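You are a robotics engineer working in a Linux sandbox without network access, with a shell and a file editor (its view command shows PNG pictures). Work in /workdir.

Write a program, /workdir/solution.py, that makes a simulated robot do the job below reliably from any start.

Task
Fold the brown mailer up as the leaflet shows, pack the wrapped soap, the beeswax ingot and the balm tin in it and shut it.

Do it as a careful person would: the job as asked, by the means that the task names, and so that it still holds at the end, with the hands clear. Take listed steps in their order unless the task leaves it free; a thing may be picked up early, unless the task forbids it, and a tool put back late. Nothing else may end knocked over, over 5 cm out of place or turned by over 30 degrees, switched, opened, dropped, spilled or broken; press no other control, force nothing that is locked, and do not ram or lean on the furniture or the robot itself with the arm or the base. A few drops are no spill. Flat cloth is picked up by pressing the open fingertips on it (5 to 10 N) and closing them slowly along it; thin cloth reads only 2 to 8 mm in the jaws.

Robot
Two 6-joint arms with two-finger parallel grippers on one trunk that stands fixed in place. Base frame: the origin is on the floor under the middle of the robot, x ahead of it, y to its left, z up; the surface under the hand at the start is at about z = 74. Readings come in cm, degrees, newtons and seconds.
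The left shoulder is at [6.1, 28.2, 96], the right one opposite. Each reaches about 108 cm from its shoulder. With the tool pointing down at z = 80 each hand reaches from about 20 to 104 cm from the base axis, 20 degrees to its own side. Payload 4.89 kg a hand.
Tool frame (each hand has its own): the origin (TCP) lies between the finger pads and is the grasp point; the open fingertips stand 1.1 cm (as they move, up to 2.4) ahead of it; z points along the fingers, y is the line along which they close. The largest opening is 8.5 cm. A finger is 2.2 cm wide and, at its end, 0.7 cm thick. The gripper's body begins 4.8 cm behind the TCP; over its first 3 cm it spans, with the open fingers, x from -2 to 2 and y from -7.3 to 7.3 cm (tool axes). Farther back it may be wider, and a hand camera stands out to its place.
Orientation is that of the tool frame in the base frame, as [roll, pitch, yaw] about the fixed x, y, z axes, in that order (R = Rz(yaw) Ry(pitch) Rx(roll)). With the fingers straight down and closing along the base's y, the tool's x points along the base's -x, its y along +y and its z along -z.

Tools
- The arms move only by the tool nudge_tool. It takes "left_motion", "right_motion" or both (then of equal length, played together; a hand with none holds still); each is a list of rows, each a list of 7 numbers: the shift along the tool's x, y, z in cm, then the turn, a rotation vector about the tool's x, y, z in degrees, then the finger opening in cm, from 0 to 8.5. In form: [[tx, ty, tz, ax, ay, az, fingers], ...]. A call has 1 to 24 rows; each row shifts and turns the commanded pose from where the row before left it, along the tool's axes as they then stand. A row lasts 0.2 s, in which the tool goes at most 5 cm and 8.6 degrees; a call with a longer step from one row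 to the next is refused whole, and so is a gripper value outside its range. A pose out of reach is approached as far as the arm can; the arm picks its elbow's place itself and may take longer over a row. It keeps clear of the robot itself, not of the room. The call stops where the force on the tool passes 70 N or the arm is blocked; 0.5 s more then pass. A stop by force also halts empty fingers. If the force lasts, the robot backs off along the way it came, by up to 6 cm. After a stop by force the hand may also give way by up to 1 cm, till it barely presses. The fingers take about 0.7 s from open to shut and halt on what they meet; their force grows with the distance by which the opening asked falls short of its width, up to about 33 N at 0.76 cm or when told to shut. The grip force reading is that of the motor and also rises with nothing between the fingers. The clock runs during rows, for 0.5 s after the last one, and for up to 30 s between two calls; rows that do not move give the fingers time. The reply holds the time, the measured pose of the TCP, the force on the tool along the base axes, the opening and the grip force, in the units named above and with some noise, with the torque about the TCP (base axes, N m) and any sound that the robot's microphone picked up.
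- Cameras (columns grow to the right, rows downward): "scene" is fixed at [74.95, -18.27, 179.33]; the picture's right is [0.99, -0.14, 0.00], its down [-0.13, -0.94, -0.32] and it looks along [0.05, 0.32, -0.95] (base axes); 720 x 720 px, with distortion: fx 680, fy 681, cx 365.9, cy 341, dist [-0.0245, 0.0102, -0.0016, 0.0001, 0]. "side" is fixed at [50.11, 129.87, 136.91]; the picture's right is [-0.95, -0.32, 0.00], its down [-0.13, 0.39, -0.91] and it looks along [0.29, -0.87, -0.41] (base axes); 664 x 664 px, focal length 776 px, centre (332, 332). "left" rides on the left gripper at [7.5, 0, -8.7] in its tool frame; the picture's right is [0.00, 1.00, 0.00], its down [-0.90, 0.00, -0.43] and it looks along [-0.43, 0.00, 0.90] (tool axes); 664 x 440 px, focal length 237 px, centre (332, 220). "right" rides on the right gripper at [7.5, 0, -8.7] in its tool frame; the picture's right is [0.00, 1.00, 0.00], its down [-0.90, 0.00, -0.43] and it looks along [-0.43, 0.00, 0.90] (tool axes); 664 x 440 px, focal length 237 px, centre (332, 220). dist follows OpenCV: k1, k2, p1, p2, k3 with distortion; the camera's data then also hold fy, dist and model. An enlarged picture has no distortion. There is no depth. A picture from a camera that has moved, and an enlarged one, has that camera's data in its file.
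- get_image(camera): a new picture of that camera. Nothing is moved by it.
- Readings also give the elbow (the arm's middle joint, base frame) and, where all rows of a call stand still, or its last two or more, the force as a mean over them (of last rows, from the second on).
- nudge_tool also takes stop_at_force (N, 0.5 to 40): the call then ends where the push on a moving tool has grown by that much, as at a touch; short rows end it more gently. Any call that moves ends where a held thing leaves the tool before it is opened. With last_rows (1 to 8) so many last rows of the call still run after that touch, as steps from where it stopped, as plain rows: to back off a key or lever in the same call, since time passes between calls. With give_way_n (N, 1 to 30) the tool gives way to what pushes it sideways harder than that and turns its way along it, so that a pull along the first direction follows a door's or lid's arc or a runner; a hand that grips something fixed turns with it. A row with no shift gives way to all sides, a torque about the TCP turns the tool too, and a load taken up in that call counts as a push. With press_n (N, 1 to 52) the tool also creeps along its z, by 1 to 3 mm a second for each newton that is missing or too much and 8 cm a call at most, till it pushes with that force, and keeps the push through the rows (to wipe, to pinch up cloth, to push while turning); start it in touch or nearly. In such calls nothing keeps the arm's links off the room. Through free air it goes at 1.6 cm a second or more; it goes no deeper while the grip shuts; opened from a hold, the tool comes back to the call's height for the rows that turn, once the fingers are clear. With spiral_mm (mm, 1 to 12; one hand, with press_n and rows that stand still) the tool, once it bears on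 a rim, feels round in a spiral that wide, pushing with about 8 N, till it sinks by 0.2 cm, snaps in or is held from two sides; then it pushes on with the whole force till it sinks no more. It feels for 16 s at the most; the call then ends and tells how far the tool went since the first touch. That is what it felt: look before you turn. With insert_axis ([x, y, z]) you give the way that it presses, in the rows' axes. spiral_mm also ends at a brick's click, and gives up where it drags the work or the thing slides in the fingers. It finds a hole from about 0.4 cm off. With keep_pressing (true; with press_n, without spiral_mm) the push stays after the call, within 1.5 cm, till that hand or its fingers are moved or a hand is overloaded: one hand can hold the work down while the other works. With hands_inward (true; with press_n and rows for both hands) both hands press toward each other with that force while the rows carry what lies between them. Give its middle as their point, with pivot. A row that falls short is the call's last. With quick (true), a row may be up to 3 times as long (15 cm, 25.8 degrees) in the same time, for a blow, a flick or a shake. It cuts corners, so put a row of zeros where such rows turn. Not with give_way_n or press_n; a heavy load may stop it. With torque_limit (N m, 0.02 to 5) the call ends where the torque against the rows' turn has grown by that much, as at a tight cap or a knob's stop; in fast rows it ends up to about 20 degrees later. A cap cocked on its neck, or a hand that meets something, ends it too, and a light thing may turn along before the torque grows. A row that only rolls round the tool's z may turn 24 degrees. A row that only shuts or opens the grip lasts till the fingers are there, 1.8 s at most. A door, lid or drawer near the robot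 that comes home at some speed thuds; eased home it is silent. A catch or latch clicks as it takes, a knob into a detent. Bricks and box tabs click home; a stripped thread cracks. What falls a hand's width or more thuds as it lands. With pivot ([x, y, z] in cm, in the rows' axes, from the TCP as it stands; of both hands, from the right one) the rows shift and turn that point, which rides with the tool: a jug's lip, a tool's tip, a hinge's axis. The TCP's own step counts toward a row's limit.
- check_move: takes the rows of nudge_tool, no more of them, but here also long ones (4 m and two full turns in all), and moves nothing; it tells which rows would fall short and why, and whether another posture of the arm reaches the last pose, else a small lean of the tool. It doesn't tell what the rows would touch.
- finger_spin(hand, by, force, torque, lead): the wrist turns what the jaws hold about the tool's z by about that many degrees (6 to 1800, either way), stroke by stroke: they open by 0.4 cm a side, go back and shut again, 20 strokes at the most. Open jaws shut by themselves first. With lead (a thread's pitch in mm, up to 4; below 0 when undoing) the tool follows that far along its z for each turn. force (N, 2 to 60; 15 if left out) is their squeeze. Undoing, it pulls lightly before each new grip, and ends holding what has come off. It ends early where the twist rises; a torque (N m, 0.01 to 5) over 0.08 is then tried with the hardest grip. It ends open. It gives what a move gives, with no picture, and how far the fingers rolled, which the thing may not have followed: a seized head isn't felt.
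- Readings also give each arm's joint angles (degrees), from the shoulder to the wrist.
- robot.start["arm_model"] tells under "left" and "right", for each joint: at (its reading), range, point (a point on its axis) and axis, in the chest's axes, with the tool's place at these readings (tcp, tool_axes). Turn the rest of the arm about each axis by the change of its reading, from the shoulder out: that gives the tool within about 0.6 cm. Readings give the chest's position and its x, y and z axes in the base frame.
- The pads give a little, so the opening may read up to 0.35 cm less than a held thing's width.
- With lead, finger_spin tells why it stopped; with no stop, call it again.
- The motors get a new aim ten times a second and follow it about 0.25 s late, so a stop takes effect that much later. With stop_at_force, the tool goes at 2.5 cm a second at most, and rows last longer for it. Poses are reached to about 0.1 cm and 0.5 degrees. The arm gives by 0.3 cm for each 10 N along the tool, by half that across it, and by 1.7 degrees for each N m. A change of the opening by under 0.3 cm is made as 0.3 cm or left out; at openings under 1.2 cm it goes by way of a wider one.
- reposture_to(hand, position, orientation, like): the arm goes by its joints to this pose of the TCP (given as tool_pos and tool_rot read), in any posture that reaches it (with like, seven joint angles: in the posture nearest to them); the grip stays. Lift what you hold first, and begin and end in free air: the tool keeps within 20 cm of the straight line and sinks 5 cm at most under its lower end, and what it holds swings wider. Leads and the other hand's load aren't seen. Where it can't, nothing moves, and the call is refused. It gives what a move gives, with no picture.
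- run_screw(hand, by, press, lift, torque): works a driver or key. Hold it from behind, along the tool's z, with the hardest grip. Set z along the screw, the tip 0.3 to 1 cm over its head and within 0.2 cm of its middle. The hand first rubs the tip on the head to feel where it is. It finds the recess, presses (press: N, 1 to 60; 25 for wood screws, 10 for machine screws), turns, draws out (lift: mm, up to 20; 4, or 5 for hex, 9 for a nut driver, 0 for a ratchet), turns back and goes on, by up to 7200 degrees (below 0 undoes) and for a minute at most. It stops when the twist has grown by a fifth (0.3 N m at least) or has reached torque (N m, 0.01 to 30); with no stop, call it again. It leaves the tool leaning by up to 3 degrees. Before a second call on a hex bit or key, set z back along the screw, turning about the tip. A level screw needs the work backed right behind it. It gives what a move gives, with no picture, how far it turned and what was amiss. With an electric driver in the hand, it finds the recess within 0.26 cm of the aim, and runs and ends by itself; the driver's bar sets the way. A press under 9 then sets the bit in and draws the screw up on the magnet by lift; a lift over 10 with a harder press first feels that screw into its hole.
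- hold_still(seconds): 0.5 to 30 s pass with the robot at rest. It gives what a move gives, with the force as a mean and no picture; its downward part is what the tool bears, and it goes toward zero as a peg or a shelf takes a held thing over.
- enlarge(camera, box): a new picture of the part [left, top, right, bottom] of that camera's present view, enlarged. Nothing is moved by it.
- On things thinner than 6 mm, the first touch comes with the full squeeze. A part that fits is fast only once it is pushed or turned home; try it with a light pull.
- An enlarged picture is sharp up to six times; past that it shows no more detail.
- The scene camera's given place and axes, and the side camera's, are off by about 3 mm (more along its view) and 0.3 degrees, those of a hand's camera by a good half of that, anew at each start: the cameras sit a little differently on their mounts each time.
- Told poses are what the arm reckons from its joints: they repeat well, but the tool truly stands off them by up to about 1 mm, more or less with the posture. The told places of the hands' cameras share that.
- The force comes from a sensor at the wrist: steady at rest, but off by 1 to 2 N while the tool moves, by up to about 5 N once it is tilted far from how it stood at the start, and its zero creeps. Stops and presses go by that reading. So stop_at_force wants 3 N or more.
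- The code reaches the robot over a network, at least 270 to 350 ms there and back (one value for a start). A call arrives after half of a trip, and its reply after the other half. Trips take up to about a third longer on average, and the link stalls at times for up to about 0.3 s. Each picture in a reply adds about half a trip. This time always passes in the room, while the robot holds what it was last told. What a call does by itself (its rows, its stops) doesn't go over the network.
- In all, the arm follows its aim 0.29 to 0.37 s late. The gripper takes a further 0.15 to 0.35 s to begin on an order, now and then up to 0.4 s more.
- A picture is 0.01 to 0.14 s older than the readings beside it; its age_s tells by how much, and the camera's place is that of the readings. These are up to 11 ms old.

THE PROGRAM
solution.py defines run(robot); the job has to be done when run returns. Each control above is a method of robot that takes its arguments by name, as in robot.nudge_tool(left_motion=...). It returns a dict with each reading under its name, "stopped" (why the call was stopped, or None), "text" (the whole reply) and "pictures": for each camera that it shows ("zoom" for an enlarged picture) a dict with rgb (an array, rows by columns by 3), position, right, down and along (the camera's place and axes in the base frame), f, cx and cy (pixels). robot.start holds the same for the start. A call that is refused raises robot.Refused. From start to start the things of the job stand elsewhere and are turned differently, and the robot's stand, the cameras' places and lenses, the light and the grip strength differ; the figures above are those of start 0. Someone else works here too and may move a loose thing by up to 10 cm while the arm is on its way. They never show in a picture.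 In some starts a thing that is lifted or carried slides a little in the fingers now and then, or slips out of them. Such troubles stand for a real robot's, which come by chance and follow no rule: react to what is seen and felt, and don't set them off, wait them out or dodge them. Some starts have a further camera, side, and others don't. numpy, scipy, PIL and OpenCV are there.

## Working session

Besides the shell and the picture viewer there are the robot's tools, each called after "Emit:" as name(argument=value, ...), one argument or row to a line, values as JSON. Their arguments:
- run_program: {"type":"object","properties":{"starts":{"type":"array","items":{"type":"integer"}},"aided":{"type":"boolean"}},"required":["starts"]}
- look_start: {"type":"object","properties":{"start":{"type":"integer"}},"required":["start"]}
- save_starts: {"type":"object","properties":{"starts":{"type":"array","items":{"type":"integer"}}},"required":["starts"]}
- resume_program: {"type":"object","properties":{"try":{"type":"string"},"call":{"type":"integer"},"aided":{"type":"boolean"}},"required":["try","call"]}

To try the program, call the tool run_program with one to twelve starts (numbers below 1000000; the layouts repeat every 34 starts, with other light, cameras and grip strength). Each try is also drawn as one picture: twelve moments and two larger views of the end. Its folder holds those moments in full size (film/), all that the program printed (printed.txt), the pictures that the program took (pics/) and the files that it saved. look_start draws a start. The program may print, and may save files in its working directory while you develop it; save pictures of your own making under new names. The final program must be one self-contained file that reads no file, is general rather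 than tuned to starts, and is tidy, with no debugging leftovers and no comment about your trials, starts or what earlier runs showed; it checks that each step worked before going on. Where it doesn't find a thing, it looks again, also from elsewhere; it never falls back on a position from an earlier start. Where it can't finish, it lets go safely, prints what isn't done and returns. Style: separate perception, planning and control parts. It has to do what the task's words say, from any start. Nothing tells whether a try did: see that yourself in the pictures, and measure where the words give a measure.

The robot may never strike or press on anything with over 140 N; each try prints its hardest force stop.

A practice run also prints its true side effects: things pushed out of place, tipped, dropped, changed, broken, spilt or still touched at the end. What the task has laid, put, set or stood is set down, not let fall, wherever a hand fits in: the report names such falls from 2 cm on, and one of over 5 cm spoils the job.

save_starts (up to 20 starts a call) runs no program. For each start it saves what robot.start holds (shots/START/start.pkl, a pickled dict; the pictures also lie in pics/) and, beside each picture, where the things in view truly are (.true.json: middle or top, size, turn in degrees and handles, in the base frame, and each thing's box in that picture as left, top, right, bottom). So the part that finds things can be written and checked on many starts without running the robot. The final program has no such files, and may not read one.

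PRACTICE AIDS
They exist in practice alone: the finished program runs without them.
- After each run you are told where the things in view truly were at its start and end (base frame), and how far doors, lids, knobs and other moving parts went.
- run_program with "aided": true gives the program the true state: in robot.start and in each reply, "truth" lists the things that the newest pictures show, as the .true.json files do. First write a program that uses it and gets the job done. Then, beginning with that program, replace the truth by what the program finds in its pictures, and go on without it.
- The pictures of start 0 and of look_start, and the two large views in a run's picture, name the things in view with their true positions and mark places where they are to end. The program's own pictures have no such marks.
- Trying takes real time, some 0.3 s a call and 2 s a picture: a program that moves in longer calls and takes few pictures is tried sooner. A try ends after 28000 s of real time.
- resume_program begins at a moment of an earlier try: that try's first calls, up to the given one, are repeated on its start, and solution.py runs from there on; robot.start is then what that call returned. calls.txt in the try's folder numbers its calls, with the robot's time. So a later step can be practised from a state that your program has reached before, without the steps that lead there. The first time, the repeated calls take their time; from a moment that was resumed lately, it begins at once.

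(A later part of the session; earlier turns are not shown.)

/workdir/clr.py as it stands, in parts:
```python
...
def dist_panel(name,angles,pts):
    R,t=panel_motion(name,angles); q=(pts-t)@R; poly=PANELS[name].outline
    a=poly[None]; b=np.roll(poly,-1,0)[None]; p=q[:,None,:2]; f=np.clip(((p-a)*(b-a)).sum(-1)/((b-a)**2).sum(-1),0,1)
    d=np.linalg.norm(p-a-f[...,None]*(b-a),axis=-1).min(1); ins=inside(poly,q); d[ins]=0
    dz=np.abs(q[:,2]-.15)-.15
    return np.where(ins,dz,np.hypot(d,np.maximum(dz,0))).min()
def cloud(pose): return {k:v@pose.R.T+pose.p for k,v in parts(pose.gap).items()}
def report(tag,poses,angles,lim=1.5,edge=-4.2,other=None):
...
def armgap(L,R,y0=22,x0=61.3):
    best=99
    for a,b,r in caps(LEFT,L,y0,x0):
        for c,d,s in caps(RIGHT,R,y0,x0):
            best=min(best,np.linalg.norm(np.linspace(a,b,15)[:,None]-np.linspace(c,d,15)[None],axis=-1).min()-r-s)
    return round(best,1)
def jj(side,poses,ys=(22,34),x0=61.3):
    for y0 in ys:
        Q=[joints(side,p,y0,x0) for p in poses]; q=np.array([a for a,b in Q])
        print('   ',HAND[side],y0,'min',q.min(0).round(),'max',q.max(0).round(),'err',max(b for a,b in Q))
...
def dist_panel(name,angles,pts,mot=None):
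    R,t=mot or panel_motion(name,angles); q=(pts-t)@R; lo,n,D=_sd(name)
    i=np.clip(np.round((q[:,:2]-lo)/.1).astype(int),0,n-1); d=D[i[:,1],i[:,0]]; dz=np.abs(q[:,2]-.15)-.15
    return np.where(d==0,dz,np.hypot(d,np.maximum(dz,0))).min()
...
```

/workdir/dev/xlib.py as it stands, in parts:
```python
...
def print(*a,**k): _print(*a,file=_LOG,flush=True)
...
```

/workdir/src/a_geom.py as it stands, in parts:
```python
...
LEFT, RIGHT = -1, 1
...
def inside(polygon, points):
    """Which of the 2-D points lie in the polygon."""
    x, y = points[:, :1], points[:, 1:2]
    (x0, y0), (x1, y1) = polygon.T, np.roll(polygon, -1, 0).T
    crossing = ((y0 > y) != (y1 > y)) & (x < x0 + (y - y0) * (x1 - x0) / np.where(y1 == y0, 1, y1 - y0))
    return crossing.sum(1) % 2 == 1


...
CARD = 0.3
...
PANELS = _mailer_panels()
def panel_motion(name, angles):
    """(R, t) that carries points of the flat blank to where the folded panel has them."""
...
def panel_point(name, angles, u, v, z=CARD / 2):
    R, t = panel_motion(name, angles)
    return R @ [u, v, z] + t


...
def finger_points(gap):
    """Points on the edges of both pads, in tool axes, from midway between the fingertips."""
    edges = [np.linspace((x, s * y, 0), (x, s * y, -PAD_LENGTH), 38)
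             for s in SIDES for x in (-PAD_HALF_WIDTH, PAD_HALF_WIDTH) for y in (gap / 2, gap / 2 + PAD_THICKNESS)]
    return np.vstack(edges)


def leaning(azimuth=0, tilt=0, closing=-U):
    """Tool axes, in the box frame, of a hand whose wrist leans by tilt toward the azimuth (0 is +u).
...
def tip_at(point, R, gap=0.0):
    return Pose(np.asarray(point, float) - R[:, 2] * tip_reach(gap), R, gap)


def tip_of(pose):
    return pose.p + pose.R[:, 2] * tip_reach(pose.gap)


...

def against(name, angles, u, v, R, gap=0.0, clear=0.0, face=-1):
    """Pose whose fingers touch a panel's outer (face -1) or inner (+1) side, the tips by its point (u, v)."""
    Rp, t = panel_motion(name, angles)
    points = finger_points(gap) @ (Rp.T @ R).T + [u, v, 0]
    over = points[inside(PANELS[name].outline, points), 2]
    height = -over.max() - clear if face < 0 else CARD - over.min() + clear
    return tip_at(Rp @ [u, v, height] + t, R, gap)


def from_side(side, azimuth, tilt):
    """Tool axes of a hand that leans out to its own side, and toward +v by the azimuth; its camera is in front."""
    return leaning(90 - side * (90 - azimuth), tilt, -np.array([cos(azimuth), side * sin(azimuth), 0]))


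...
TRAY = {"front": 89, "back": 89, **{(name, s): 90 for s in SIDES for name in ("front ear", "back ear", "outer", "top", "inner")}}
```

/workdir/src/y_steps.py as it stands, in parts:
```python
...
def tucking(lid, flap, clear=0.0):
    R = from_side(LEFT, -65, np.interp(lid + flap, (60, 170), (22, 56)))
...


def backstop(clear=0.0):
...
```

```bash
cd /workdir; cat src/y_steps.py
```

```text
STIFFNESS = 22.0  # N per cm that a hand is told to go into what it presses on
AHEAD = Frame(0, 0, 0, -90)


class Job:
    def __init__(self, robot):
        self.robot, self.arms = robot, Arms(robot)
        self.table, self.edge = 74.0, 57.0
        self.angles = {}
        self.frame = None

    # -- moves in the box frame
    def go(self, paths, tag='', **options):
        self.robot.tag = tag
        return self.arms.move({s: [self.frame.pose(p) for p in path] for s, path in paths.items()}, **options)

    def at(self, side):
        return self.frame.local_pose(self.arms.commanded[side])

    def raised(self, pose, height):
        return shifted(pose, UP * max(0, height - tip_of(pose)[2]))

    def over(self, side, pose, height):
        """Path up to that height, across and down to the pose."""
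        return [self.raised(self.at(side), height), self.raised(pose, height), pose]

    def hold(self, side, u, v, R, gap, height, force=25):
        spot = standing_at(u, v, CARD, R, gap)
        self.go({side: self.over(side, shifted(spot, UP * 1.2), height)}, 'to hold')
        self.go({side: [shifted(spot, -UP * force / STIFFNESS)]}, 'hold', speed=0.5)

    def look(self, tag=''):
        self.robot.tag = tag
        self.robot.get_image(camera='scene')
        self.frame = self.robot.true_frame()
        self.angles.update(self.robot.angles())

    def peek(self, tag='', at=(0, 0, 5), size=45, cam='side'):
        self.robot.zoom(cam, self.frame.to_world(at), size, tag)
        self.angles.update(self.robot.angles())

    # -- steps
    def place(self, goal):
        f = self.frame
        way = 1 if wrap(f.yaw - goal.yaw) < -25 else -1
        R = leaning()
        notch = lambda s, clear, z: standing_at(s * (15.75 + PAD_THICKNESS + clear), s * way * (6.45 + PAD_HALF_WIDTH + clear), z, R)
        self.go({s: self.over(s, notch(s, 1.5, 2), 15) for s in SIDES}, 'to cage')
        self.go({s: [notch(s, 1.5, -0.25), notch(s, 1.5, -0.25), notch(s, 0.2, -0.25), notch(s, 0.2, -0.25)] for s in SIDES}, 'cage', speed=0.7)
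        way_points = [Frame(*(f.origin + k * (goal.origin - f.origin)), f.yaw + k * wrap(goal.yaw - f.yaw)) for k in np.linspace(0, 1, 13)[1:]]
        self.robot.tag = 'carry'
        self.arms.move({s: [w.pose(notch(s, 0.2, -0.25)) for w in way_points + [goal]] for s in SIDES}, speed=1.0, turn=3)
        self.frame = goal
        self.go({s: [notch(s, 1.0, -0.1), notch(s, 1.0, 4), notch(s, 4, 14)] for s in SIDES}, 'uncage', speed=2.5)

    def wait(self, seconds):
        self.robot.hold_still(seconds=seconds)

    def back_wall(self, over=143):
        R = leaning(180, 50, -V)
        seesaw = lambda z: standing_at(3, -10.8, z, leaning(-30, 20))
        under = lambda u, z: standing_at(u, 27.7, z, R)
        self.go({RIGHT: self.over(RIGHT, seesaw(1.2), 8), LEFT: self.over(LEFT, under(-12, 1.5), 8)}, 'to seesaw')
        self.go({RIGHT: [seesaw(-1.3)] * 2}, 'seesaw', speed=0.4)
        self.go({LEFT: [under(-7.0, 1.5)]}, 'under', speed=1.5)
        self.go({RIGHT: [seesaw(1)]}, 'let down', speed=0.4)
        self.hold(RIGHT, 2, 1, leaning(-45, 20), 0, 3)
        self.look('held')
        path = raising_back
        self.go({LEFT: [path(a) for a in [*sweep(4, 75, 6), *sweep(69, 25, 7)]]}, 'break back')
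        self.hold(RIGHT, 20, 1.3, leaning(0, 15, -V), OPEN, 3, 35)
        self.look('held')
        self.go({LEFT: [path(a) for a in sweep(25, over, 4)]}, 'fold back')
        self.wait(7)
        self.peek('back over', (0, 0, 10), 50)
        self.go({LEFT: [path(a) for a in sweep(over, 76, 4)]}, 'ease')
        self.peek('back free', (0, 0, 10), 50)
        self.go({LEFT: [shifted(self.at(LEFT), (-14, 2, 0))], RIGHT: [self.raised(self.at(RIGHT), 8)]}, 'away')

    def front_wall(self, over=147):
        R = from_side(RIGHT, -50, 60)
        path = lambda a: against('front', {'front': a}, 2.8, np.interp(a, (0, 30), (-12.4, -11.6)), R)
        start = path(-18)
        self.go({LEFT: [tip_at((-22, -2, 14), leaning(180, 30))],
                 RIGHT: [tip_at((18, -14, 10), leaning(-20, 35)), shifted(start, (0, -3.5, 7)), shifted(start, (0, -3.5, 0))]}, 'before front')
        self.hold(LEFT, -7.5, 1, leaning(180, 45), 0, 0, 28)
        self.go({RIGHT: [path(a) for a in sweep(-18, 45, 7)]}, 'break front')
        self.look('front broken')
        self.go({RIGHT: [path(a) for a in sweep(45, over, 7)]}, f'fold front {over}')
        self.wait(7)
        self.peek('front over')
        self.go({RIGHT: [path(a) for a in sweep(over, 75, 7)]}, 'ease')
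        self.peek('front free')
        self.go({RIGHT: [shifted(self.at(RIGHT), (2, -3, 3)), shifted(self.at(RIGHT), (14, -3, 12))],
                 LEFT: [self.raised(self.at(LEFT), 3), tip_at((-20, -2, 12), leaning(180, 30))]})

    def hold_floor(self, side, u, v, force=35, height=12):
        self.hold(side, u, v, leaning(-90, 8), OPEN, height, force)

    def ear(self, s, ear, over=150):
        way, azimuths = (-1, (-35, -22, -10, 12)) if ear == 'front ear' else (1, (38, 8, -18, -28))
        walls = {'front': 83, 'back': 83}
        path = lambda a: against((ear, s), {**walls, (ear, s): a}, s * 14.3, way * 9.6,
                                 from_side(s, np.interp(a, (-15, 25, 70, 150), azimuths), 59))
        first = self.angles.get((ear, s), 0) - 14
        start = path(first)
        self.go({s: [shifted(start, (s * 7, way * 1, 3)), shifted(start, (s * 3, way * 0.5, 0.5)), start]}, f'to {ear}')
        self.go({s: [path(a) for a in sweep(first, over, 10)]}, 'fold ear')
        self.wait(6)
        self.peek('ear over', (s * 8, 0, 4), 30)
        self.go({s: [path(a) for a in sweep(over, 70, 12)] + [shifted(path(70), (s * 8, 0, 3))]}, 'ease')
        self.peek('ear free', (s * 8, 0, 4), 30)

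    def ears(self, s):
        self.go({s: [self.raised(self.at(s), 10), tip_at((s * 24, -9, 10), from_side(s, -20, 40))]}, 'out')
        self.hold_floor(-s, -s * 2, 0)
        self.look('held')
        self.ear(s, 'front ear')
        self.ear(s, 'back ear')
        self.go({-s: [self.raised(self.at(-s), 12)]}, 'lift')

    def side_wall(self, s):
        edge = self.frame.to_local([self.edge, self.frame.to_world([s * 23, 0, 0])[1], 74])[1]
        v0 = edge - 0.3 - (finger_points(0) @ from_side(s, -20, 60)[1]).max()
        path = lambda a: lifting(s, a, v0)
        start = path(-4)
        self.go({s: self.over(s, shifted(start, (s * 3.5, -0.5, 0)), 6) + [start]}, 'under strip')
        self.go({s: [path(a) for a in sweep(-4, 90, 6)]}, 'lift strip')
        self.peek('strip up', (s * 8, 0, 6), 30)
        self.go({s: [path(a) for a in sweep(90, 42, 8)] + [shifted(path(42), (s * 3, 0, 0))]}, 'ease strip')
        self.look('strip free')

    def hold_wall(self, s, press=True):
        self.go({s: self.over(s, holding_wall(s, 9, 3.2), 13) + [holding_wall(s, 4, 3.2)] + [holding_wall(s)._replace(gap=0)] * 3}, 'pinch wall')
        if press:
            self.go({s: [holding_wall(s, 3.1)._replace(gap=0)]}, 'press', speed=0.3)

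    def free_wall(self, s):
        self.go({s: [holding_wall(s)._replace(gap=0)] + [holding_wall(s, 4, 3.2)] * 3 + [holding_wall(s, 9, 3.2), shifted(holding_wall(s, 13, 3.2), (s * 6, -2, 0))]}, 'free wall')

    def slide(self, s, goal):
        self.hold_wall(s, False)
        self.frame = goal
        self.go({s: [holding_wall(s)._replace(gap=0)]}, 'slide', speed=1.0, turn=3)
        self.go({s: [holding_wall(s, 3.1)._replace(gap=0)]}, 'press', speed=0.3)

    def wing(self, s, over=152):
        start = folding_wing(s, -20)
        self.go({s: [shifted(folding_wing(s, 0), (s * 9, -4, 1)), shifted(start, (s * 7, 0, 0)), start]}, 'behind wing')
        self.go({s: [folding_wing(s, a) for a in sweep(-20, 45, 7)]}, 'break wing')
        self.peek('', (0, 3, 12), 40)
        self.go({s: [folding_wing(s, a) for a in sweep(45, over, 6)]}, 'fold wing')
        self.wait(7)
        self.peek('', (0, 3, 12), 40)
        self.go({s: [folding_wing(s, a) for a in sweep(over, 76, 7)] + [shifted(folding_wing(s, 76), (s * 7, 0, 2))]}, 'ease wing')
        self.peek('', (0, 3, 12), 40)

    def flap(self, over=95):
        self.go({LEFT: [shifted(self.at(LEFT), (-2, 0, 10)), shifted(folding_flap(0, 3, 7), (-5, 0, 0)), folding_flap(0, 3, 6), folding_flap(0, 3)] + [folding_flap(0)] * 3}, 'pinch flap')
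        self.go({LEFT: [folding_flap(a) for a in sweep(0, over, 5)]}, 'fold flap')
        self.wait(7)
        self.peek('', (0, 3, 12), 40)
        self.go({LEFT: [folding_flap(a) for a in sweep(over, 55, 5)] + [folding_flap(55, 3)] * 3 + [folding_flap(55, 3, 7)]}, 'ease flap')
        self.peek('', (0, 3, 12), 40)

    def tuck(self):
        self.free_wall(RIGHT)
        stop = backstop(-0.1)
        self.go({RIGHT: [shifted(stop, (12, 1, 4)), shifted(stop, (4, 1, 0)), shifted(stop, (0, 1, 0)), stop]}, 'backstop')
        L0, F0 = self.angles.get('lid', 0), self.angles['flap']
        self.go({LEFT: [shifted(tucking(L0, F0, 4), (-4, -3, 0)), tucking(L0, F0, 3), tucking(L0, F0, 0.3)]}, 'to flap')
        way = [(L0, F0), (15, 78), (33, 102), (48, 120), (60, 119), (68, 111)]
        for a, b in zip(way, way[1:]):
            self.go({LEFT: [tucking(*q) for q in np.linspace(a, b, 7)]}, f'tuck {b}')
            self.peek('', (0, 0, 10), 36)
        self.go({LEFT: [tucking(68, 111, 3)]}, 'off')
        self.peek('', (0, 0, 10), 36)

    def shut(self):
        R = from_side(LEFT, -60, 25)
        on_lid = lambda a, clear=0.0: against('lid', {**TRAY, 'lid': a}, 0, 24, R, clear=clear)
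        self.go({LEFT: [shifted(self.at(LEFT), (0, 0, 7)), on_lid(55, 1)] + [on_lid(a) for a in sweep(60, 89, 3)]}, 'shut')
        self.peek('', (0, 0, 6), 30)
        self.go({LEFT: [on_lid(94)]}, 'home', speed=0.2, stop_at_force=10)
        self.wait(7)
        self.peek('', (0, 0, 6), 30)
        self.go({LEFT: [on_lid(90, 2), shifted(on_lid(90, 10), (-18, 0, 0))], RIGHT: [shifted(self.at(RIGHT), (1, 1.5, 0)), shifted(self.at(RIGHT), (14, 0, 10))]}, 'clear')
        self.peek('', (0, 0, 6), 30)

    def roll_over(self, s, first):
        self.go({s: [shifted(rolling(s, -60), (s * 2, 0, 0))] + [rolling(s, b) for b in sweep(-60, 63, 5)]}, 'roll')
        if first:
            self.go({-s: [self.raised(self.at(-s), 10), tip_at((-s * 16, -4, 12), leaning(180, 30), OPEN),
                          shifted(on_ears(-s, 10, OPEN), (-s * 6, -2, 0)), on_ears(-s, 9, OPEN), on_ears(-s, 7.8, OPEN)]}, 'holder to ears')
            self.look()
            self.go({-s: [on_ears(-s, z, g) for z, g in ((6.9, 8.5), (6.6, 7.5), (6.25, 6.5), (5.95, 5.6))]}, 'press', speed=0.15)
        else:
            self.go({-s: [self.raised(self.at(-s), 10), tip_at((-s * 18, -4, 13), leaning(-90, 10), 5)]}, 'holder away')
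        self.look()
        self.go({s: [rolling(s, b) for b in sweep(63, 150, 4)]}, 'roll in')
        self.peek('', (s * 8, 0, 4), 24)
        self.go({s: [astride(s, 1.8, 2.2, -0.6)] * 3 + [astride(s, 1.8, 0.9)._replace(gap=0)] * 4}, 'squeeze')
        self.peek('', (s * 8, 0, 4), 24)
        for _ in range(4):
            if self.arms.gap(s) < 1.1:
                break
            self.go({s: [astride(s, 1.8, 0.9, tilt=t)._replace(gap=0) for t in (4, 8, 10, 10, 5, 0, -4, -6, -3, 0)]}, 'rock')
            self.peek('', (s * 8, 0, 4), 24)
        else:
            raise Failure('not closed')
        width = self.arms.gap(s)
        for gap, force in ((width - 0.04, 25), (width + 0.15, 40)):
            self.go({s: [astride(s, 1.5, gap)] * 3}, 'ease')
            self.go({s: [astride(s, 1.0 - force / STIFFNESS, gap)] * 2}, 'seat', speed=0.3)
            self.peek('', (s * 8, 0, 4), 24)
        self.go({s: [astride(s, 1.6, gap), astride(s, 1.6, 4), astride(s, 1.6, 4), shifted(astride(s, 9, 4), (0, -3, 0)), tip_at((s * 20, -6, 14), leaning(-90, 10), 4)],
                 -s: [self.at(-s)] * 3 + [shifted(self.at(-s), (0, 0, 2)), shifted(self.at(-s), (-s * 8, 0, 4))]}, 'away')
        self.peek('', (0, 0, 4), 34)


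def lifting(s, a, v0):
    return against(('inner', s), {('outer', s): a}, s * np.interp(a, (5, 25), (23.0, 22.6)), v0 + np.interp(a, (13, 30), (0, 0.6)),
                   from_side(s, np.interp(a, (25, 80), (-20, -12)), np.interp(a, (25, 84), (60, 28))))


def rolling(s, b):
    """Open hand whose inner finger has turned the inner wall by b while the other comes down outside."""
    angles = {('outer', s): np.interp(b, (-70, -10, 20, 90, 135), (26, 86, 96, 96, 90)), ('top', s): np.clip(b, 0, 90), ('inner', s): max(b - 90, 0)}
    finger = panel_point(('inner', s), angles, s * np.interp(b, (90, 150), (22.6, 23.0)), 1.5, -0.33)
    tilt = np.interp(b, (-60, 0, 60, 100, 140), (50, 25, 18, 12, 0))
    R = rot(U, 25) @ from_side(s, 0, tilt)
    outward = -s * R[:, 1]
    outside = np.interp(b, (90, 110, 140), (13.5, 12.5, 10.5))
    gap = np.clip((outside - s * finger[0] - 0.33) / cos(tilt), 0, OPEN) if b > 90 else np.interp(b, (-25, 0), (0, OPEN))
    return tip_at(finger + outward * (0.33 + gap / 2), R, gap)


def diagonal(s):
    return leaning(0, 0, rot(UP, s * 45) @ -U)


def raising_back(a):
    azimuth, tilt = np.interp(a, (90, 120), (180, 130)), np.interp(a, (90, 120), (50, 25))
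    u, v = np.interp(a, (120, 134), (-7, -1)), np.interp(a, (120, 134), (27.7, 18))
    return against('flap' if v > 25.64 else 'lid', {'back': a, 'lid': np.interp(v, (16, 27), (2, 8))}, u, v,
                   leaning(azimuth, tilt, rot(UP, azimuth) @ V))


def on_ears(s, z, gap):
    """Hand that lies across both ears of a side, its fingers' lower edges at height z over them."""
    R = leaning(90 - s * 94, 78, rot(UP, -s * 4) @ (s * V))
    return tip_at(np.array([s * 10.4, 0, z]) + R[:, 2] * 0.8 + R[:, 0] * PAD_HALF_WIDTH, R, gap)


def astride(s, z, gap, offset=0.0, tilt=0):
    """Hand astride a side wall, leaning toward the front, the lowest corner of its fingertips at height z."""
    upright = standing_at(s * (9.98 + offset), 1.5, z, rot(U, 25) @ from_side(s, 0, 0), gap)
    return Pose(upright.p, rot(V, s * tilt) @ upright.R, gap)


def holding_wall(s, z=4.0, gap=0.9):
    """Hand that pinches the front part of a side wall."""
    return standing_at(s * 9.98, -2.5, z, rot(U, 25) @ from_side(s, 0, 0), gap)


def folding_wing(s, a):
    """Hand whose front finger has turned a wing by a, while the other finger backs up the lid."""
    name, angles = ('wing', s), {**TRAY, ('wing', s): a}
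    R = leaning(90 - s * 90, 62, -s * V)
    Rp, t = panel_motion(name, angles)
    finger = np.array([(x, y, z) for x in (-1.1, 1.1) for y in (0, s * PAD_THICKNESS) for z in (0, -1.0)]) @ R.T
    spot = Rp @ [s * 13.5, 19.8, 0] + t - Rp[:, 2] * (finger @ Rp[:, 2]).max()
    behind = panel_point('lid', angles, 0, 19.8, 0)[1] + np.interp(a, (90, 130), (1.0, 0.1))
    gap = max(behind - spot[1], 0)
    return tip_at(spot + V * gap / 2, R, gap)


def folding_flap(a, gap=0.0, back=0.0):
    away = np.array([-sin(20), cos(20), 0])
    return gripping('flap', {**TRAY, 'flap': a}, -2 + back * away[0], 28.3 + back * away[1], away, -U, gap)


def tucking(lid, flap, clear=0.0):
    R = from_side(LEFT, -65, np.interp(lid + flap, (60, 170), (22, 56)))
    return against('flap', {**TRAY, 'back': 91, 'lid': lid, 'flap': flap}, 5.5, 29.3, R, clear=clear)


def backstop(clear=0.0):
    return against('back', {'back': 91}, 7.0, 11.2, from_side(RIGHT, 15, 58), clear=clear)
```

```bash
cd /workdir; for e in e9 e15 e18 e22 e23; do echo "--- $e"; cat src/$e.py; done; cat mont.py; cat /tmp/w.py; cat clr.py; ./lg 042
```

```text
--- e9
def main(j):
    r=j.robot; j.frame=r.true_frame()
    for k in range(3):
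        j.place(Frame(60.7,22,74,-90))
        j.look('placed')
        if abs(j.frame.origin[0]-60.7)<.6 and abs(j.frame.yaw+90)<2.5: break
    else: return
    j.back_wall()
    j.look('back done')
    j.front_wall()
    j.look('front done')
    j.ears(LEFT)
    j.ears(RIGHT)
    j.go({LEFT:[tip_at((-24,-6,14),leaning())]})
    j.look('end')
    j.peek('end')
--- e15
def main(j):
    r=j.robot; j.look('resume'); s=RIGHT
    j.go({s: [tip_at((s * 26, -6, 12), from_side(s, -20, 40),0)]}, 'out')
    j.hold(-s,-s*3.5,0,diagonal(-s),7,12,45)
    j.side_wall(s)
    j.go({s:[shifted(rolling(s,-60),(s*2,0,0))]+[rolling(s,b) for b in sweep(-60,60,5)]},'to middle')
    j.peek('', (0,0,6),34)
    j.go({-s:[j.raised(j.at(-s),10),tip_at((-s*16,-4,12),leaning(180,30),OPEN),shifted(on_ears(-s,10,OPEN),(-s*6,-2,0)),on_ears(-s,9,OPEN),on_ears(-s,7.8,OPEN)]},'holder to ears')
    j.peek('', (0,0,6),34)
    for z,g in ((7.0,8.5),(6.85,7.5),(6.6,6.5),(6.35,5.5),(6.25,5.0)):
        j.go({-s:[on_ears(-s,z,g)]*3},'press',speed=.3)
        j.peek('', (0,0,6),34)
    for b0,b1 in ((60,95),(95,120),(120,145),(145,165),(165,180)):
        if np.linalg.norm(j.arms.force(s))>30: break
        j.go({s:[rolling(s,b) for b in sweep(b0,b1,6)]+[rolling(s,b1)]*2},f'push {b1}')
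        j.peek('', (0,0,6),34)
    j.go({s:[j.at(s)._replace(gap=0)]*4},'squeeze')
    j.peek('', (0,0,6),34)
    j.look()
--- e18
def main(j):
    r=j.robot; j.look('resume')
    j.arms.commanded[LEFT]=j.frame.pose(shifted(standing_at(-3.5,0,CARD,diagonal(LEFT),7),-UP*45/STIFFNESS))
    j.arms.commanded[RIGHT]=j.arms.commanded[RIGHT]._replace(gap=0)
    j.roll_over(RIGHT,True)
    j.look()
    s=LEFT
    j.go({s: [tip_at((s * 26, -6, 12), from_side(s, -20, 40),0)]}, 'out')
    j.hold(-s,-s*3.0,0,diagonal(-s),6,12,40)
    j.look()
    j.side_wall(s)
    j.roll_over(s,False)
    j.look()
--- e22
def main(j):
    r=j.robot; j.look('resume')
    j.slide(LEFT,Frame(69.5,22,74,-90))
    j.look('slid')
    j.wing(RIGHT)
    j.free_wall(LEFT); j.hold_wall(RIGHT)
    j.look()
    j.wing(LEFT)
    j.flap()
    j.look()
    j.tuck()
    j.shut()
    j.wait(10)
    j.look()
--- e23
def main(j):
    r=j.robot; j.look('resume')
    j.arms.commanded[RIGHT]=j.frame.pose(holding_wall(RIGHT,3.1)._replace(gap=0))
    j.tuck()
    j.shut()
    j.wait(10)
    j.look()
import sys,glob
from PIL import Image,ImageDraw
def mont(files,out='pics/m.png',cols=4,w=400):
    ims=[Image.open(f).convert('RGB') for f in files]
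    cols=min(cols,len(ims)); rows=(len(ims)+cols-1)//cols
    h=max(int(i.height*w/i.width) for i in ims)
    W=Image.new('RGB',(cols*w,rows*h))
    for k,(i,f) in enumerate(zip(ims,files)):
        i=i.resize((w,int(i.height*w/i.width)),Image.LANCZOS); ImageDraw.Draw(i).text((3,3),f.split('/')[-1][:-4],fill=(255,0,0))
        W.paste(i,((k%cols)*w,(k//cols)*h))
    W.save(out)
if __name__=='__main__':
    run=sorted(glob.glob(f'runs/{sys.argv[1]}*'))[-1]
    fs=[f for f in sorted(glob.glob(run+'/pics/*.png')) if '/000_' not in f]
    sel=sys.argv[2] if len(sys.argv)>2 else ':'
    if ':' in sel: fs=eval(f'fs[{sel}]')
    else: fs=[fs[int(i)] for i in sel.split(',')]
    print(run,[f.split('/')[-1][:-4] for f in fs])
    mont(fs,cols=int(sys.argv[3]) if len(sys.argv)>3 else 4,w=int(sys.argv[4]) if len(sys.argv)>4 else 400)
exec(open('/workdir/clr.py').read())
exec(open('/workdir/src/y_steps.py').read().split('def lifting')[1].join(['def lifting','']))
Ws=(-15,0,30,60,90,110,130,152)
for s in SIDES:
    P=[folding_wing(s,a) for a in Ws]; print(np.array([[*tip_of(p),p.gap] for p in P]).T, P[0].R[:,0])
    A=[{**TRAY,('wing',s):max(a,0),('wing',-s):90 if s<0 else 0} for a in Ws]
    report(HAND[s],P,A,2.5,edge=-13,other=holding_wall(-s)); jj(s,P,x0=70,ys=(22,26))
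    report('holder',[holding_wall(s)],{**TRAY,('wing',s):90,'flap':100},3); jj(s,[holding_wall(s)],x0=70,ys=(22,26))
Fs=(0,30,60,90,102)
P=[folding_flap(a,.3) for a in Fs]; report('flap',P,[{**TRAY,'flap':a,('wing',1):90,('wing',-1):90} for a in Fs],3,edge=-13,other=holding_wall(1)); jj(LEFT,P,x0=70,ys=(22,26))
print([armgap(p,holding_wall(1),22,70) for p in P])
seq=((0,58),(15,75),(35,95),(50,108),(62,108),(68,104))
A=[{**TRAY,'lid':l,'flap':f,('wing',1):90,('wing',-1):90} for l,f in seq]
P=[tucking(*q) for q in seq]; report('tuck',P,A,3,edge=-13,other=backstop()); jj(LEFT,P,x0=70,ys=(22,26))
print([armgap(p,backstop(),22,70) for p in P])
report('stop',[backstop()],A[0],3); jj(RIGHT,[backstop()],x0=70,ys=(22,26))
for a in A: print(panel_point('flap',a,0,31.8,0))
"""offline clearance of the gripper model to the panels"""
import sys; sys.path.insert(0,'/workdir')
exec(open('/workdir/src/a_geom.py').read())
np.set_printoptions(precision=1,suppress=True,linewidth=200)
def _box(x,y,z,d=0.6):
    g=np.stack(np.meshgrid(*[np.linspace(a,b,2+int(abs(b-a)/d)) for a,b in (x,y,z)]),-1)
    m=np.zeros(g.shape[:3],bool); m[[0,-1]]=1; m[:,[0,-1]]=1; m[:,:,[0,-1]]=1
    return g[m]
def _link(a,b,hx,r):
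    out=[]
    for c in np.linspace(a,b,9):
        for t in range(0,360,60):
            for x in (-hx,0,hx): out.append((x,c[0]+r*cos(t),c[1]+r*sin(t)))
    return np.array(out)
def _cyl(r,z0,z1): return np.array([(r*cos(t),r*sin(t),z) for t in range(0,360,15) for z in np.arange(z0,z1,1.)])
def parts(g):
    """in tool axes from TCP"""
    t=tip_reach(g); h=g/2; P={}
    fj=np.array([h+0.75,t-4.45]); cj=np.array([h+2.55,t-5.1]); sj=np.array([1.32,-7.75]); a=(1-g/8.5)*0.8
    dj=np.array([3.06+3.15*np.cos(a)+.376*np.sin(a),-8.35+3.15*np.sin(a)-.376*np.cos(a)])
    mir=lambda p:np.vstack([p,p*[1,-1,1]])
    P['pad']=mir(_box((-1.1,1.1),(h,h+.7),(t-3.75,t),.3))
    P['link']=mir(np.vstack([_link(fj,cj,1.35,.6),_link([h+.9,t-2.6],fj+[.6,0],.75,.5),_link(fj,sj,1.95,.6),_link(cj,dj,.8,.6),_link(dj,[3.06,-8.35],1.,.6)]))
    P['body']=np.vstack([_box((-3,3),(-4.2,4.2),(-10,-6.5),1),_cyl(3.9,-19,-9),_cyl(4.5,-29,-19)])
    P['cam']=_box((3.5,9.6),(-2.2,2.2),(-12,-7.8),1)
    P['conn']=_box((-6.5,-3.5),(-1.5,1.5),(-13,-9),1)
    return P
def dist_panel(name,angles,pts):
    R,t=panel_motion(name,angles); q=(pts-t)@R; poly=PANELS[name].outline
    a=poly[None]; b=np.roll(poly,-1,0)[None]; p=q[:,None,:2]; f=np.clip(((p-a)*(b-a)).sum(-1)/((b-a)**2).sum(-1),0,1)
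    d=np.linalg.norm(p-a-f[...,None]*(b-a),axis=-1).min(1); ins=inside(poly,q); d[ins]=0
    dz=np.abs(q[:,2]-.15)-.15
    return np.where(ins,dz,np.hypot(d,np.maximum(dz,0))).min()
def cloud(pose): return {k:v@pose.R.T+pose.p for k,v in parts(pose.gap).items()}
def report(tag,poses,angles,lim=1.5,edge=-4.2,other=None):
    if isinstance(angles,dict): angles=[angles]*len(poses)
    worst={}
    for i,(p,a) in enumerate(zip(poses,angles)):
        C=cloud(p)
        for k,pts in C.items():
            for n in PANELS:
                d=dist_panel(n,a,pts)
                if d<worst.get((k,n),(lim,))[0]: worst[k,n]=(d,i)
            d=np.maximum(pts[:,2],edge-pts[:,1]).min()
            if d<worst.get((k,'table'),(lim,))[0]: worst[k,'table']=(d,i)
        if other is not None:
            from scipy.spatial import cKDTree
            o=other[i] if isinstance(other,list) else other
            d=cKDTree(np.vstack(list(cloud(o).values()))).query(np.vstack(list(C.values())))[0].min()
            if d<worst.get(('hand','other'),(6,))[0]: worst['hand','other']=(d,i)
    print(tag,'; '.join(f'{k}-{n if isinstance(n,str) else "LR"[n[1]>0]+n[0]} {d:.1f}@{i}' for (k,n),(d,i) in sorted(worst.items(),key=lambda kv:kv[1][0])))
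import kin
_st=kin.load(33); ARM={LEFT:kin.Arm(_st,'left'),RIGHT:kin.Arm(_st,'right')}
def joints(side,pose,y0=22,x0=61.3):
    w=Frame(x0,y0,74,-90).pose(pose); A=ARM[side]; q=A.at; s=Pose(*A.fk(q)[:2],0)
    for f in np.linspace(0,1,8): b=blend(s,w,f); q,e=A.ik(b.p,b.R,q)
    return q,round(e,1)
def caps(side,pose,y0=22,x0=61.3):
    q,e=joints(side,pose,y0,x0); x,R,P,A=ARM[side].fk(q); z=R[:,2]; n=unit(P[4]-P[3]); w3=P[5]
    c=x-z*24.2; t=unit(c-P[4])
    return [(x-z*12,c-z*3,4.6),(c,P[4]-t*3,4.6),(P[4],P[3]-n*3,4.6),(P[3],P[2],4.8),(P[2]-n*3,P[2]+n*15,6.5),(P[2]+n*13.1,P[1],6.5)]
def armgap(L,R,y0=22,x0=61.3):
    best=99
    for a,b,r in caps(LEFT,L,y0,x0):
        for c,d,s in caps(RIGHT,R,y0,x0):
            best=min(best,np.linalg.norm(np.linspace(a,b,15)[:,None]-np.linspace(c,d,15)[None],axis=-1).min()-r-s)
    return round(best,1)
def jj(side,poses,ys=(22,34),x0=61.3):
    for y0 in ys:
        Q=[joints(side,p,y0,x0) for p in poses]; q=np.array([a for a,b in Q])
        print('   ',HAND[side],y0,'min',q.min(0).round(),'max',q.max(0).round(),'err',max(b for a,b in Q))
# ---- fast clearance through a per-panel signed distance map
from functools import lru_cache
_SD={}
def _sd(name):
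    if name not in _SD:
        poly=PANELS[name].outline; lo=poly.min(0)-8; n=((poly.max(0)+8-lo)/.1).astype(int)
        m=np.zeros(n[::-1],np.uint8); cv2.fillPoly(m,[np.round((poly-lo)/.1*16).astype(np.int32)],1,shift=4)
        _SD[name]=(lo,n,ndimage.distance_transform_edt(m==0)*.1)
    return _SD[name]
def dist_panel(name,angles,pts,mot=None):
    R,t=mot or panel_motion(name,angles); q=(pts-t)@R; lo,n,D=_sd(name)
    i=np.clip(np.round((q[:,:2]-lo)/.1).astype(int),0,n-1); d=D[i[:,1],i[:,0]]; dz=np.abs(q[:,2]-.15)-.15
    return np.where(d==0,dz,np.hypot(d,np.maximum(dz,0))).min()
_parts=parts
@lru_cache(200)
def _pc(g): return _parts(g)
def parts(g): return _pc(round(float(g),1))
def score(poses,angles,skip=(),edge=-4.2,names=None,other=None):
    """least clearance, pads on the panels in skip left out"""
    best=9
    for p,a in zip(poses,angles):
        C=cloud(p); rest=np.vstack([v for k,v in C.items() if k!='pad']); al=np.vstack([rest,C['pad']])
        for n in names or PANELS: best=min(best,dist_panel(n,a,rest if n in skip else al))
        best=min(best,np.maximum(al[:,2],edge-al[:,1]).min())
    return best
def rolled(az,tilt,roll):
    return leaning(az,tilt,rot(UP,roll)@-U)
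/workdir/runs/042_start33
[1] resume LOOK scene ([69.4, 22.2, 74.1], -90.0, 0) Rfear=89.6 Rtop=84.5 Rinner=95.9 Router=89.9 Rbear=89.6 flap=55.1 Rwing=86.7 front=89.6 back=89.2 Lwing=88.5
[2] free wall t=430.7 | r [16.16 -4.44 13.36] F[ 0.2 -0.5 0.2] g3.25/0 p34
[3] backstop t=434.6 | r [7.03 7.54 4.94] F[0.4 1. 0.9] g0.0/24 p16
[4] to flap t=441.2 | l [ 1.2 2.66 25.43] F[0.5 0.3 0.6] g0.0/24 p3
[5] t=443.0 | l [ 5.4 3.75 22.45] F[-0. 0.8 1.3] g0.0/24 p7
[6] tuck (15, 78) t=445.3 | l [ 5.41 -0.9 19.23] F[-0.1 1.6 3.4] g0.0/24 p6
[7] LOOK side ([69.2, 22.1, 74.2], -91.0, 0) flap=75.1 Rbear=89.6 Rtop=83.4 Rwing=86.7 Rinner=96.0 Router=89.6 back=91.1 lid=14.6 Rfear=89.6 Lwing=88.5 front=89.6
[8] LOOK side ([69.2, 22.1, 74.2], -91.0, 0) flap=75.4 Rbear=89.6 Rtop=83.4 Rwing=86.7 Rinner=96.0 Router=89.6 back=91.1 lid=14.6 Rfear=89.6 Lwing=88.5 front=89.6
[9] tuck (33, 102) t=448.6 | l [ 5.43 -3.74 15.12] F[ 1.2 -0.4 4.5] g0.0/24 p5
[10] LOOK side ([69.4, 22.1, 74.1], -90.0, 0) flap=97.9 Rbear=89.6 Rtop=83.4 Rinner=96.0 Router=89.6 Rwing=86.9 back=91.1 lid=32.6 Rfear=89.6 front=89.6 Lwing=88.5
[11] tuck (48, 120) t=451.4 | l [ 5.48 -4.87 11.89] F[ 0. -2.5 5.3] g0.0/24 p3
[12] LOOK side ([69.4, 22.1, 74.1], -90.0, 0) flap=111.3 Rbear=89.6 Rtop=83.4 Rinner=96.0 Router=89.6 Rwing=88.2 back=91.1 lid=47.3 front=89.6 Rfear=89.6 Lwing=88.4
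[13] tuck (60, 119) t=454.2 | l [ 5.45 -5.68 9.39] F[ 2.7 -2. 4. ] g0.0/24 p3
[14] LOOK side ([69.4, 22.1, 74.1], -90.0, 0) flap=111.3 Rbear=89.6 Rtop=83.4 Rinner=96.0 front=89.6 Router=89.6 Rwing=88.4 back=91.1 lid=54.2 Rfear=89.6 Lwing=88.4
[15] tuck (68, 111) t=457.0 | l [ 5.43 -6.33 7.8 ] F[ 1.3 -0.2 3. ] g0.0/24 p3
[16] LOOK side ([69.4, 22.1, 74.1], -90.0, 0) Rbear=89.6 flap=108.4 front=89.6 Rtop=83.4 Rinner=96.0 Router=89.6 Rwing=88.4 Rfear=89.6 back=91.1 lid=54.3 Lwing=88.4
[17] off t=458.6 | l [ 5.43 -9.33 7.75] F[1.6 1.5 0.8] g0.0/24 p4
[18] LOOK side ([69.4, 22.1, 74.1], -91.0, 0) Rbear=89.6 Rtop=83.4 Rinner=96.0 front=89.6 Router=89.6 Rwing=87.1 back=91.1 Rfear=89.6 lid=28.1 flap=64.9 Lfear=89.6
[19] shut t=463.6 | l [-0.09 -4.36 7.86] F[-0.3 -1.2 2.8] g0.0/24 p1
[20] LOOK side ([71.0, 22.8, 74.1], -104.0, 0) flap=99.8 Rbear=89.6 front=89.6 back=90.9 Rtop=83.4 Rinner=96.0 Rwing=87.6 Router=89.6 lid=37.9 Rfear=89.6 Lwing=88.4
[21] home t=466.0 | l [-0.08 -4.39 7.07] F[ 0.1 -0.9 5. ] g0.0/24 p1
[22] t=473.8 | l [-0.08 -4.39 7.06] F[ 0.4 -0.2 5.1] g0.0/24 p1
[23] LOOK side ([71.1, 22.8, 74.1], -104.0, 0) flap=103.1 front=89.6 Rbear=89.6 back=90.9 Rtop=83.4 Rinner=96.0 Rwing=87.9 Router=89.6 lid=41.0 Rfear=89.6 Lwing=88.4
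[24] clear t=476.4 | l [-18.12 -4.08 17.61] F[0.2 0.4 0.3] g0.0/24 p-20 | r [21.02 7.67 15. ] F[0.7 0.9 0.1] g0.0/24 p6
[25] LOOK side ([72.3, 22.6, 74.1], -106.0, 0) Rwing=87.1 Lwing=88.4 flap=64.9 Rtop=83.3 Ltop=87.9 Rbear=89.6 Lfear=89.6 Router=89.6 Rinner=96.0 Louter=89.6 Linner=91.5
[26] t=487.6 
[27] LOOK scene ([72.3, 22.6, 74.1], -106.0, 0) Rwing=87.1 Lwing=88.4 flap=64.9 Rtop=83.3 Ltop=87.9 Rbear=89.6 Lfear=89.6 Router=89.6 Rinner=96.0 Louter=89.6 Linner=91.5
```

View /workdir/pics/leaf.png

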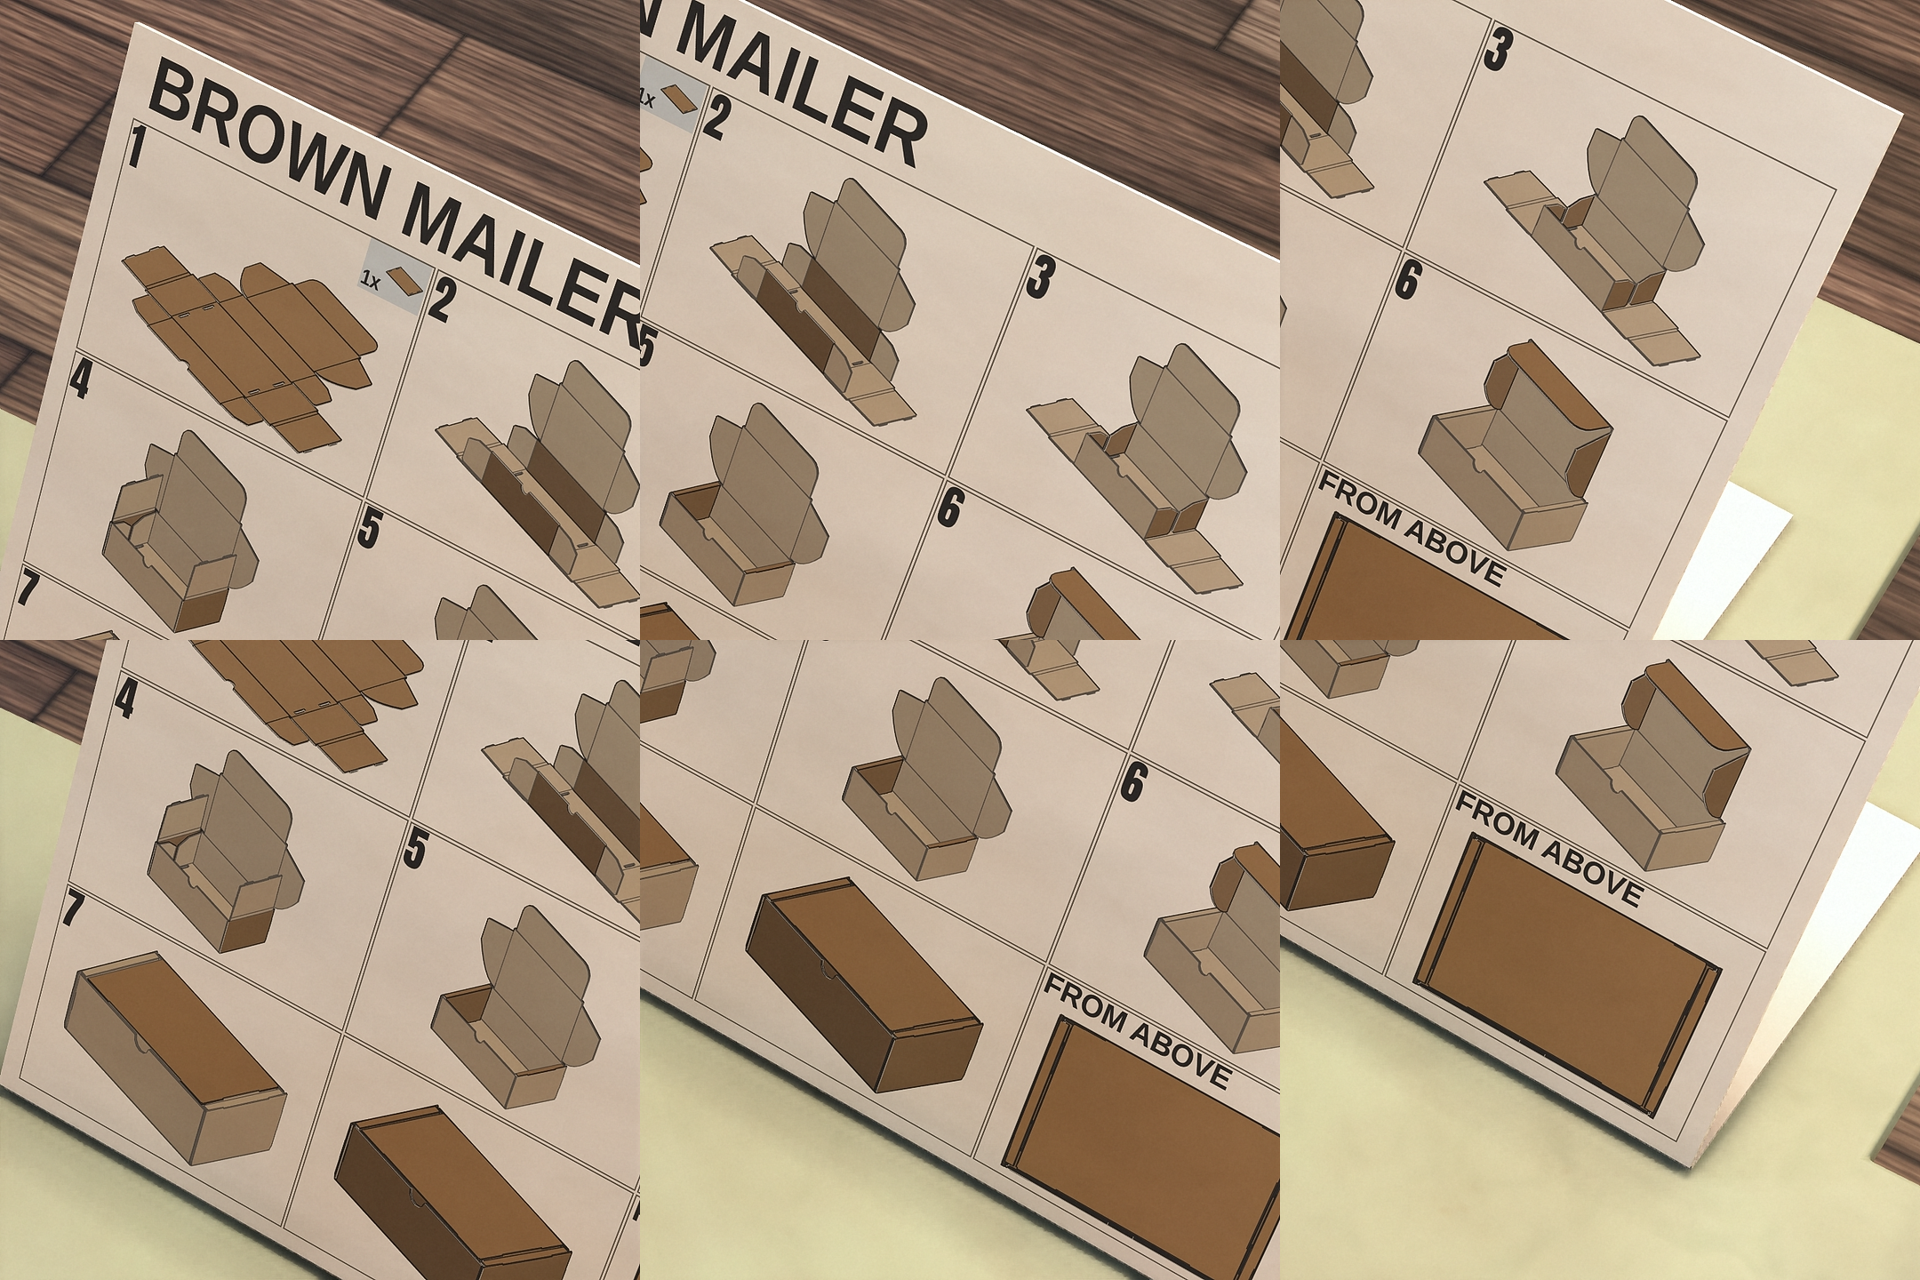

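```bash
cd /workdir; python3 - <<'E'
import re
s=open('src/a_geom.py').read()
old=s[s.index('def against('):s.index('def from_side(')]
new='''def against(name, angles, u, v, R, gap=0.0, clear=0.0, face=-1, finger=0):
    """Pose whose fingers touch a panel's outer (face -1) or inner (+1) side, the tips by its point (u, v).

    With `finger` (the sign of its y in tool axes), that finger alone does so.
    """
    Rp, t = panel_motion(name, angles)
    offset = V * finger * gap / 2
    points = finger_points(gap)
    points = (points[points[:, 1] * finger >= 0] - offset) @ (Rp.T @ R).T + [u, v, 0]
    over = points[inside(PANELS[name].outline, points), 2]
    height = -over.max() - clear if face < 0 else CARD - over.min() + clear
    return tip_at(Rp @ [u, v, height] + t - R @ offset, R, gap)


'''
open('src/a_geom.py','w').write(s.replace(old,new))
s=open('src/y_steps.py').read()
old=s[s.index('def tucking('):s.index('def backstop(')]
new='''def tucking(lid, flap, clear=0.0):
    """Hand astride the lid's front edge: its front finger turns the flap in, the other follows the lid."""
    return against('flap', {**TRAY, 'back': 91, 'lid': lid, 'flap': flap}, 1.0, 29.3, leaning(-100, 22, V), 4.8, clear, finger=-1)


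def shutting(lid, v=23.8, clear=0.0):
    return against('lid', {**TRAY, 'back': 90, 'lid': lid}, 1.0, v, leaning(-100, 22, V), 4.8, clear, finger=1)


'''
open('src/y_steps.py','w').write(s.replace(old,new))
E
cat > /tmp/w.py <<'E'
exec(open('/workdir/clr.py').read())
exec(open('/workdir/src/y_steps.py').read().split('def lifting')[1].join(['def lifting','']))
seq=((0,58),(15,75),(33,98),(48,110),(60,112),(68,108))
A=[{**TRAY,'back':91,'lid':l,'flap':f,('wing',1):90,('wing',-1):90} for l,f in seq]
P=[tucking(*q) for q in seq]; report('tuck',P,A,3,edge=-13,other=backstop()); jj(LEFT,P,x0=70,ys=(22,26))
print([armgap(p,backstop(),22,70) for p in P])
for p,a in zip(P,A): print(tip_of(p), round(dist_panel('lid',a,cloud(p)['pad']),2), round(dist_panel('front',a,cloud(p)['pad']),2), panel_point('flap',a,0,31.8,0))
Ls=(68,75,82,92)
A=[{**TRAY,'back':90,'lid':l,'flap':f,('wing',1):90,('wing',-1):90} for l,f in zip(Ls,(102,97,94,90))]
P=[shutting(l) for l in Ls]; report('shut',P,A,3,edge=-13,other=backstop()); jj(LEFT,P,x0=70,ys=(22,26))
for p in P: print(tip_of(p))
print([armgap(p,backstop(),22,70) for p in P])
E
python3 /tmp/w.py
```

```text
tuck pad-lid -0.1@5; pad-flap -0.1@0; pad-front 0.7@5; link-flap 0.9@0; link-lid 1.5@5; link-front 2.6@5
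    left 22 min [  5.  21.  93. 138.  88. -83.] max [  6.  27. 115. 163.  89. -83.] err 0.0
    left 26 min [  2.  19.  95. 139.  87. -87.] max [  2.  25. 117. 164.  87. -87.] err 0.0
[np.float64(22.5), np.float64(22.3), np.float64(21.1), np.float64(20.2), np.float64(19.6), np.float64(19.3)]
[ 0.9  5.5 22.7] 3.6 11.27 [ 0.   0.9 22.7]
[ 0.9  1.4 20.2] 2.15 8.85 [ 0.  -3.3 18.9]
[ 0.9 -1.3 15.9] 0.84 8.06 [ 0.  -5.4 13.3]
[ 0.9 -2.4 12.6] 0.55 4.76 [ 0.  -5.5  9.4]
[ 0.9 -3.  10.2] 0.04 2.27 [ 0.  -5.5  6.9]
[ 0.9 -3.4  8.6] -0.15 0.7 [ 0.  -5.8  5.3]
shut pad-lid -0.0@0; pad-flap 1.3@0; pad-front 1.9@2; link-lid 2.0@0; link-flap 2.3@0; link-front 3.0@3
    left 22 min [  7.  23. 118. 162.  89. -82.] max [  7.  27. 120. 170.  89. -82.] err 0.0
    left 26 min [  2.  21. 120. 163.  87. -86.] max [  2.  26. 123. 171.  87. -86.] err 0.0
[ 1.1 -5.6 10.2]
[ 1.1 -6.   9. ]
[ 1.1 -6.3  7.8]
[ 1.1 -6.4  5.9]
[np.float64(21.3), np.float64(21.2), np.float64(21.0), np.float64(20.7)]
```

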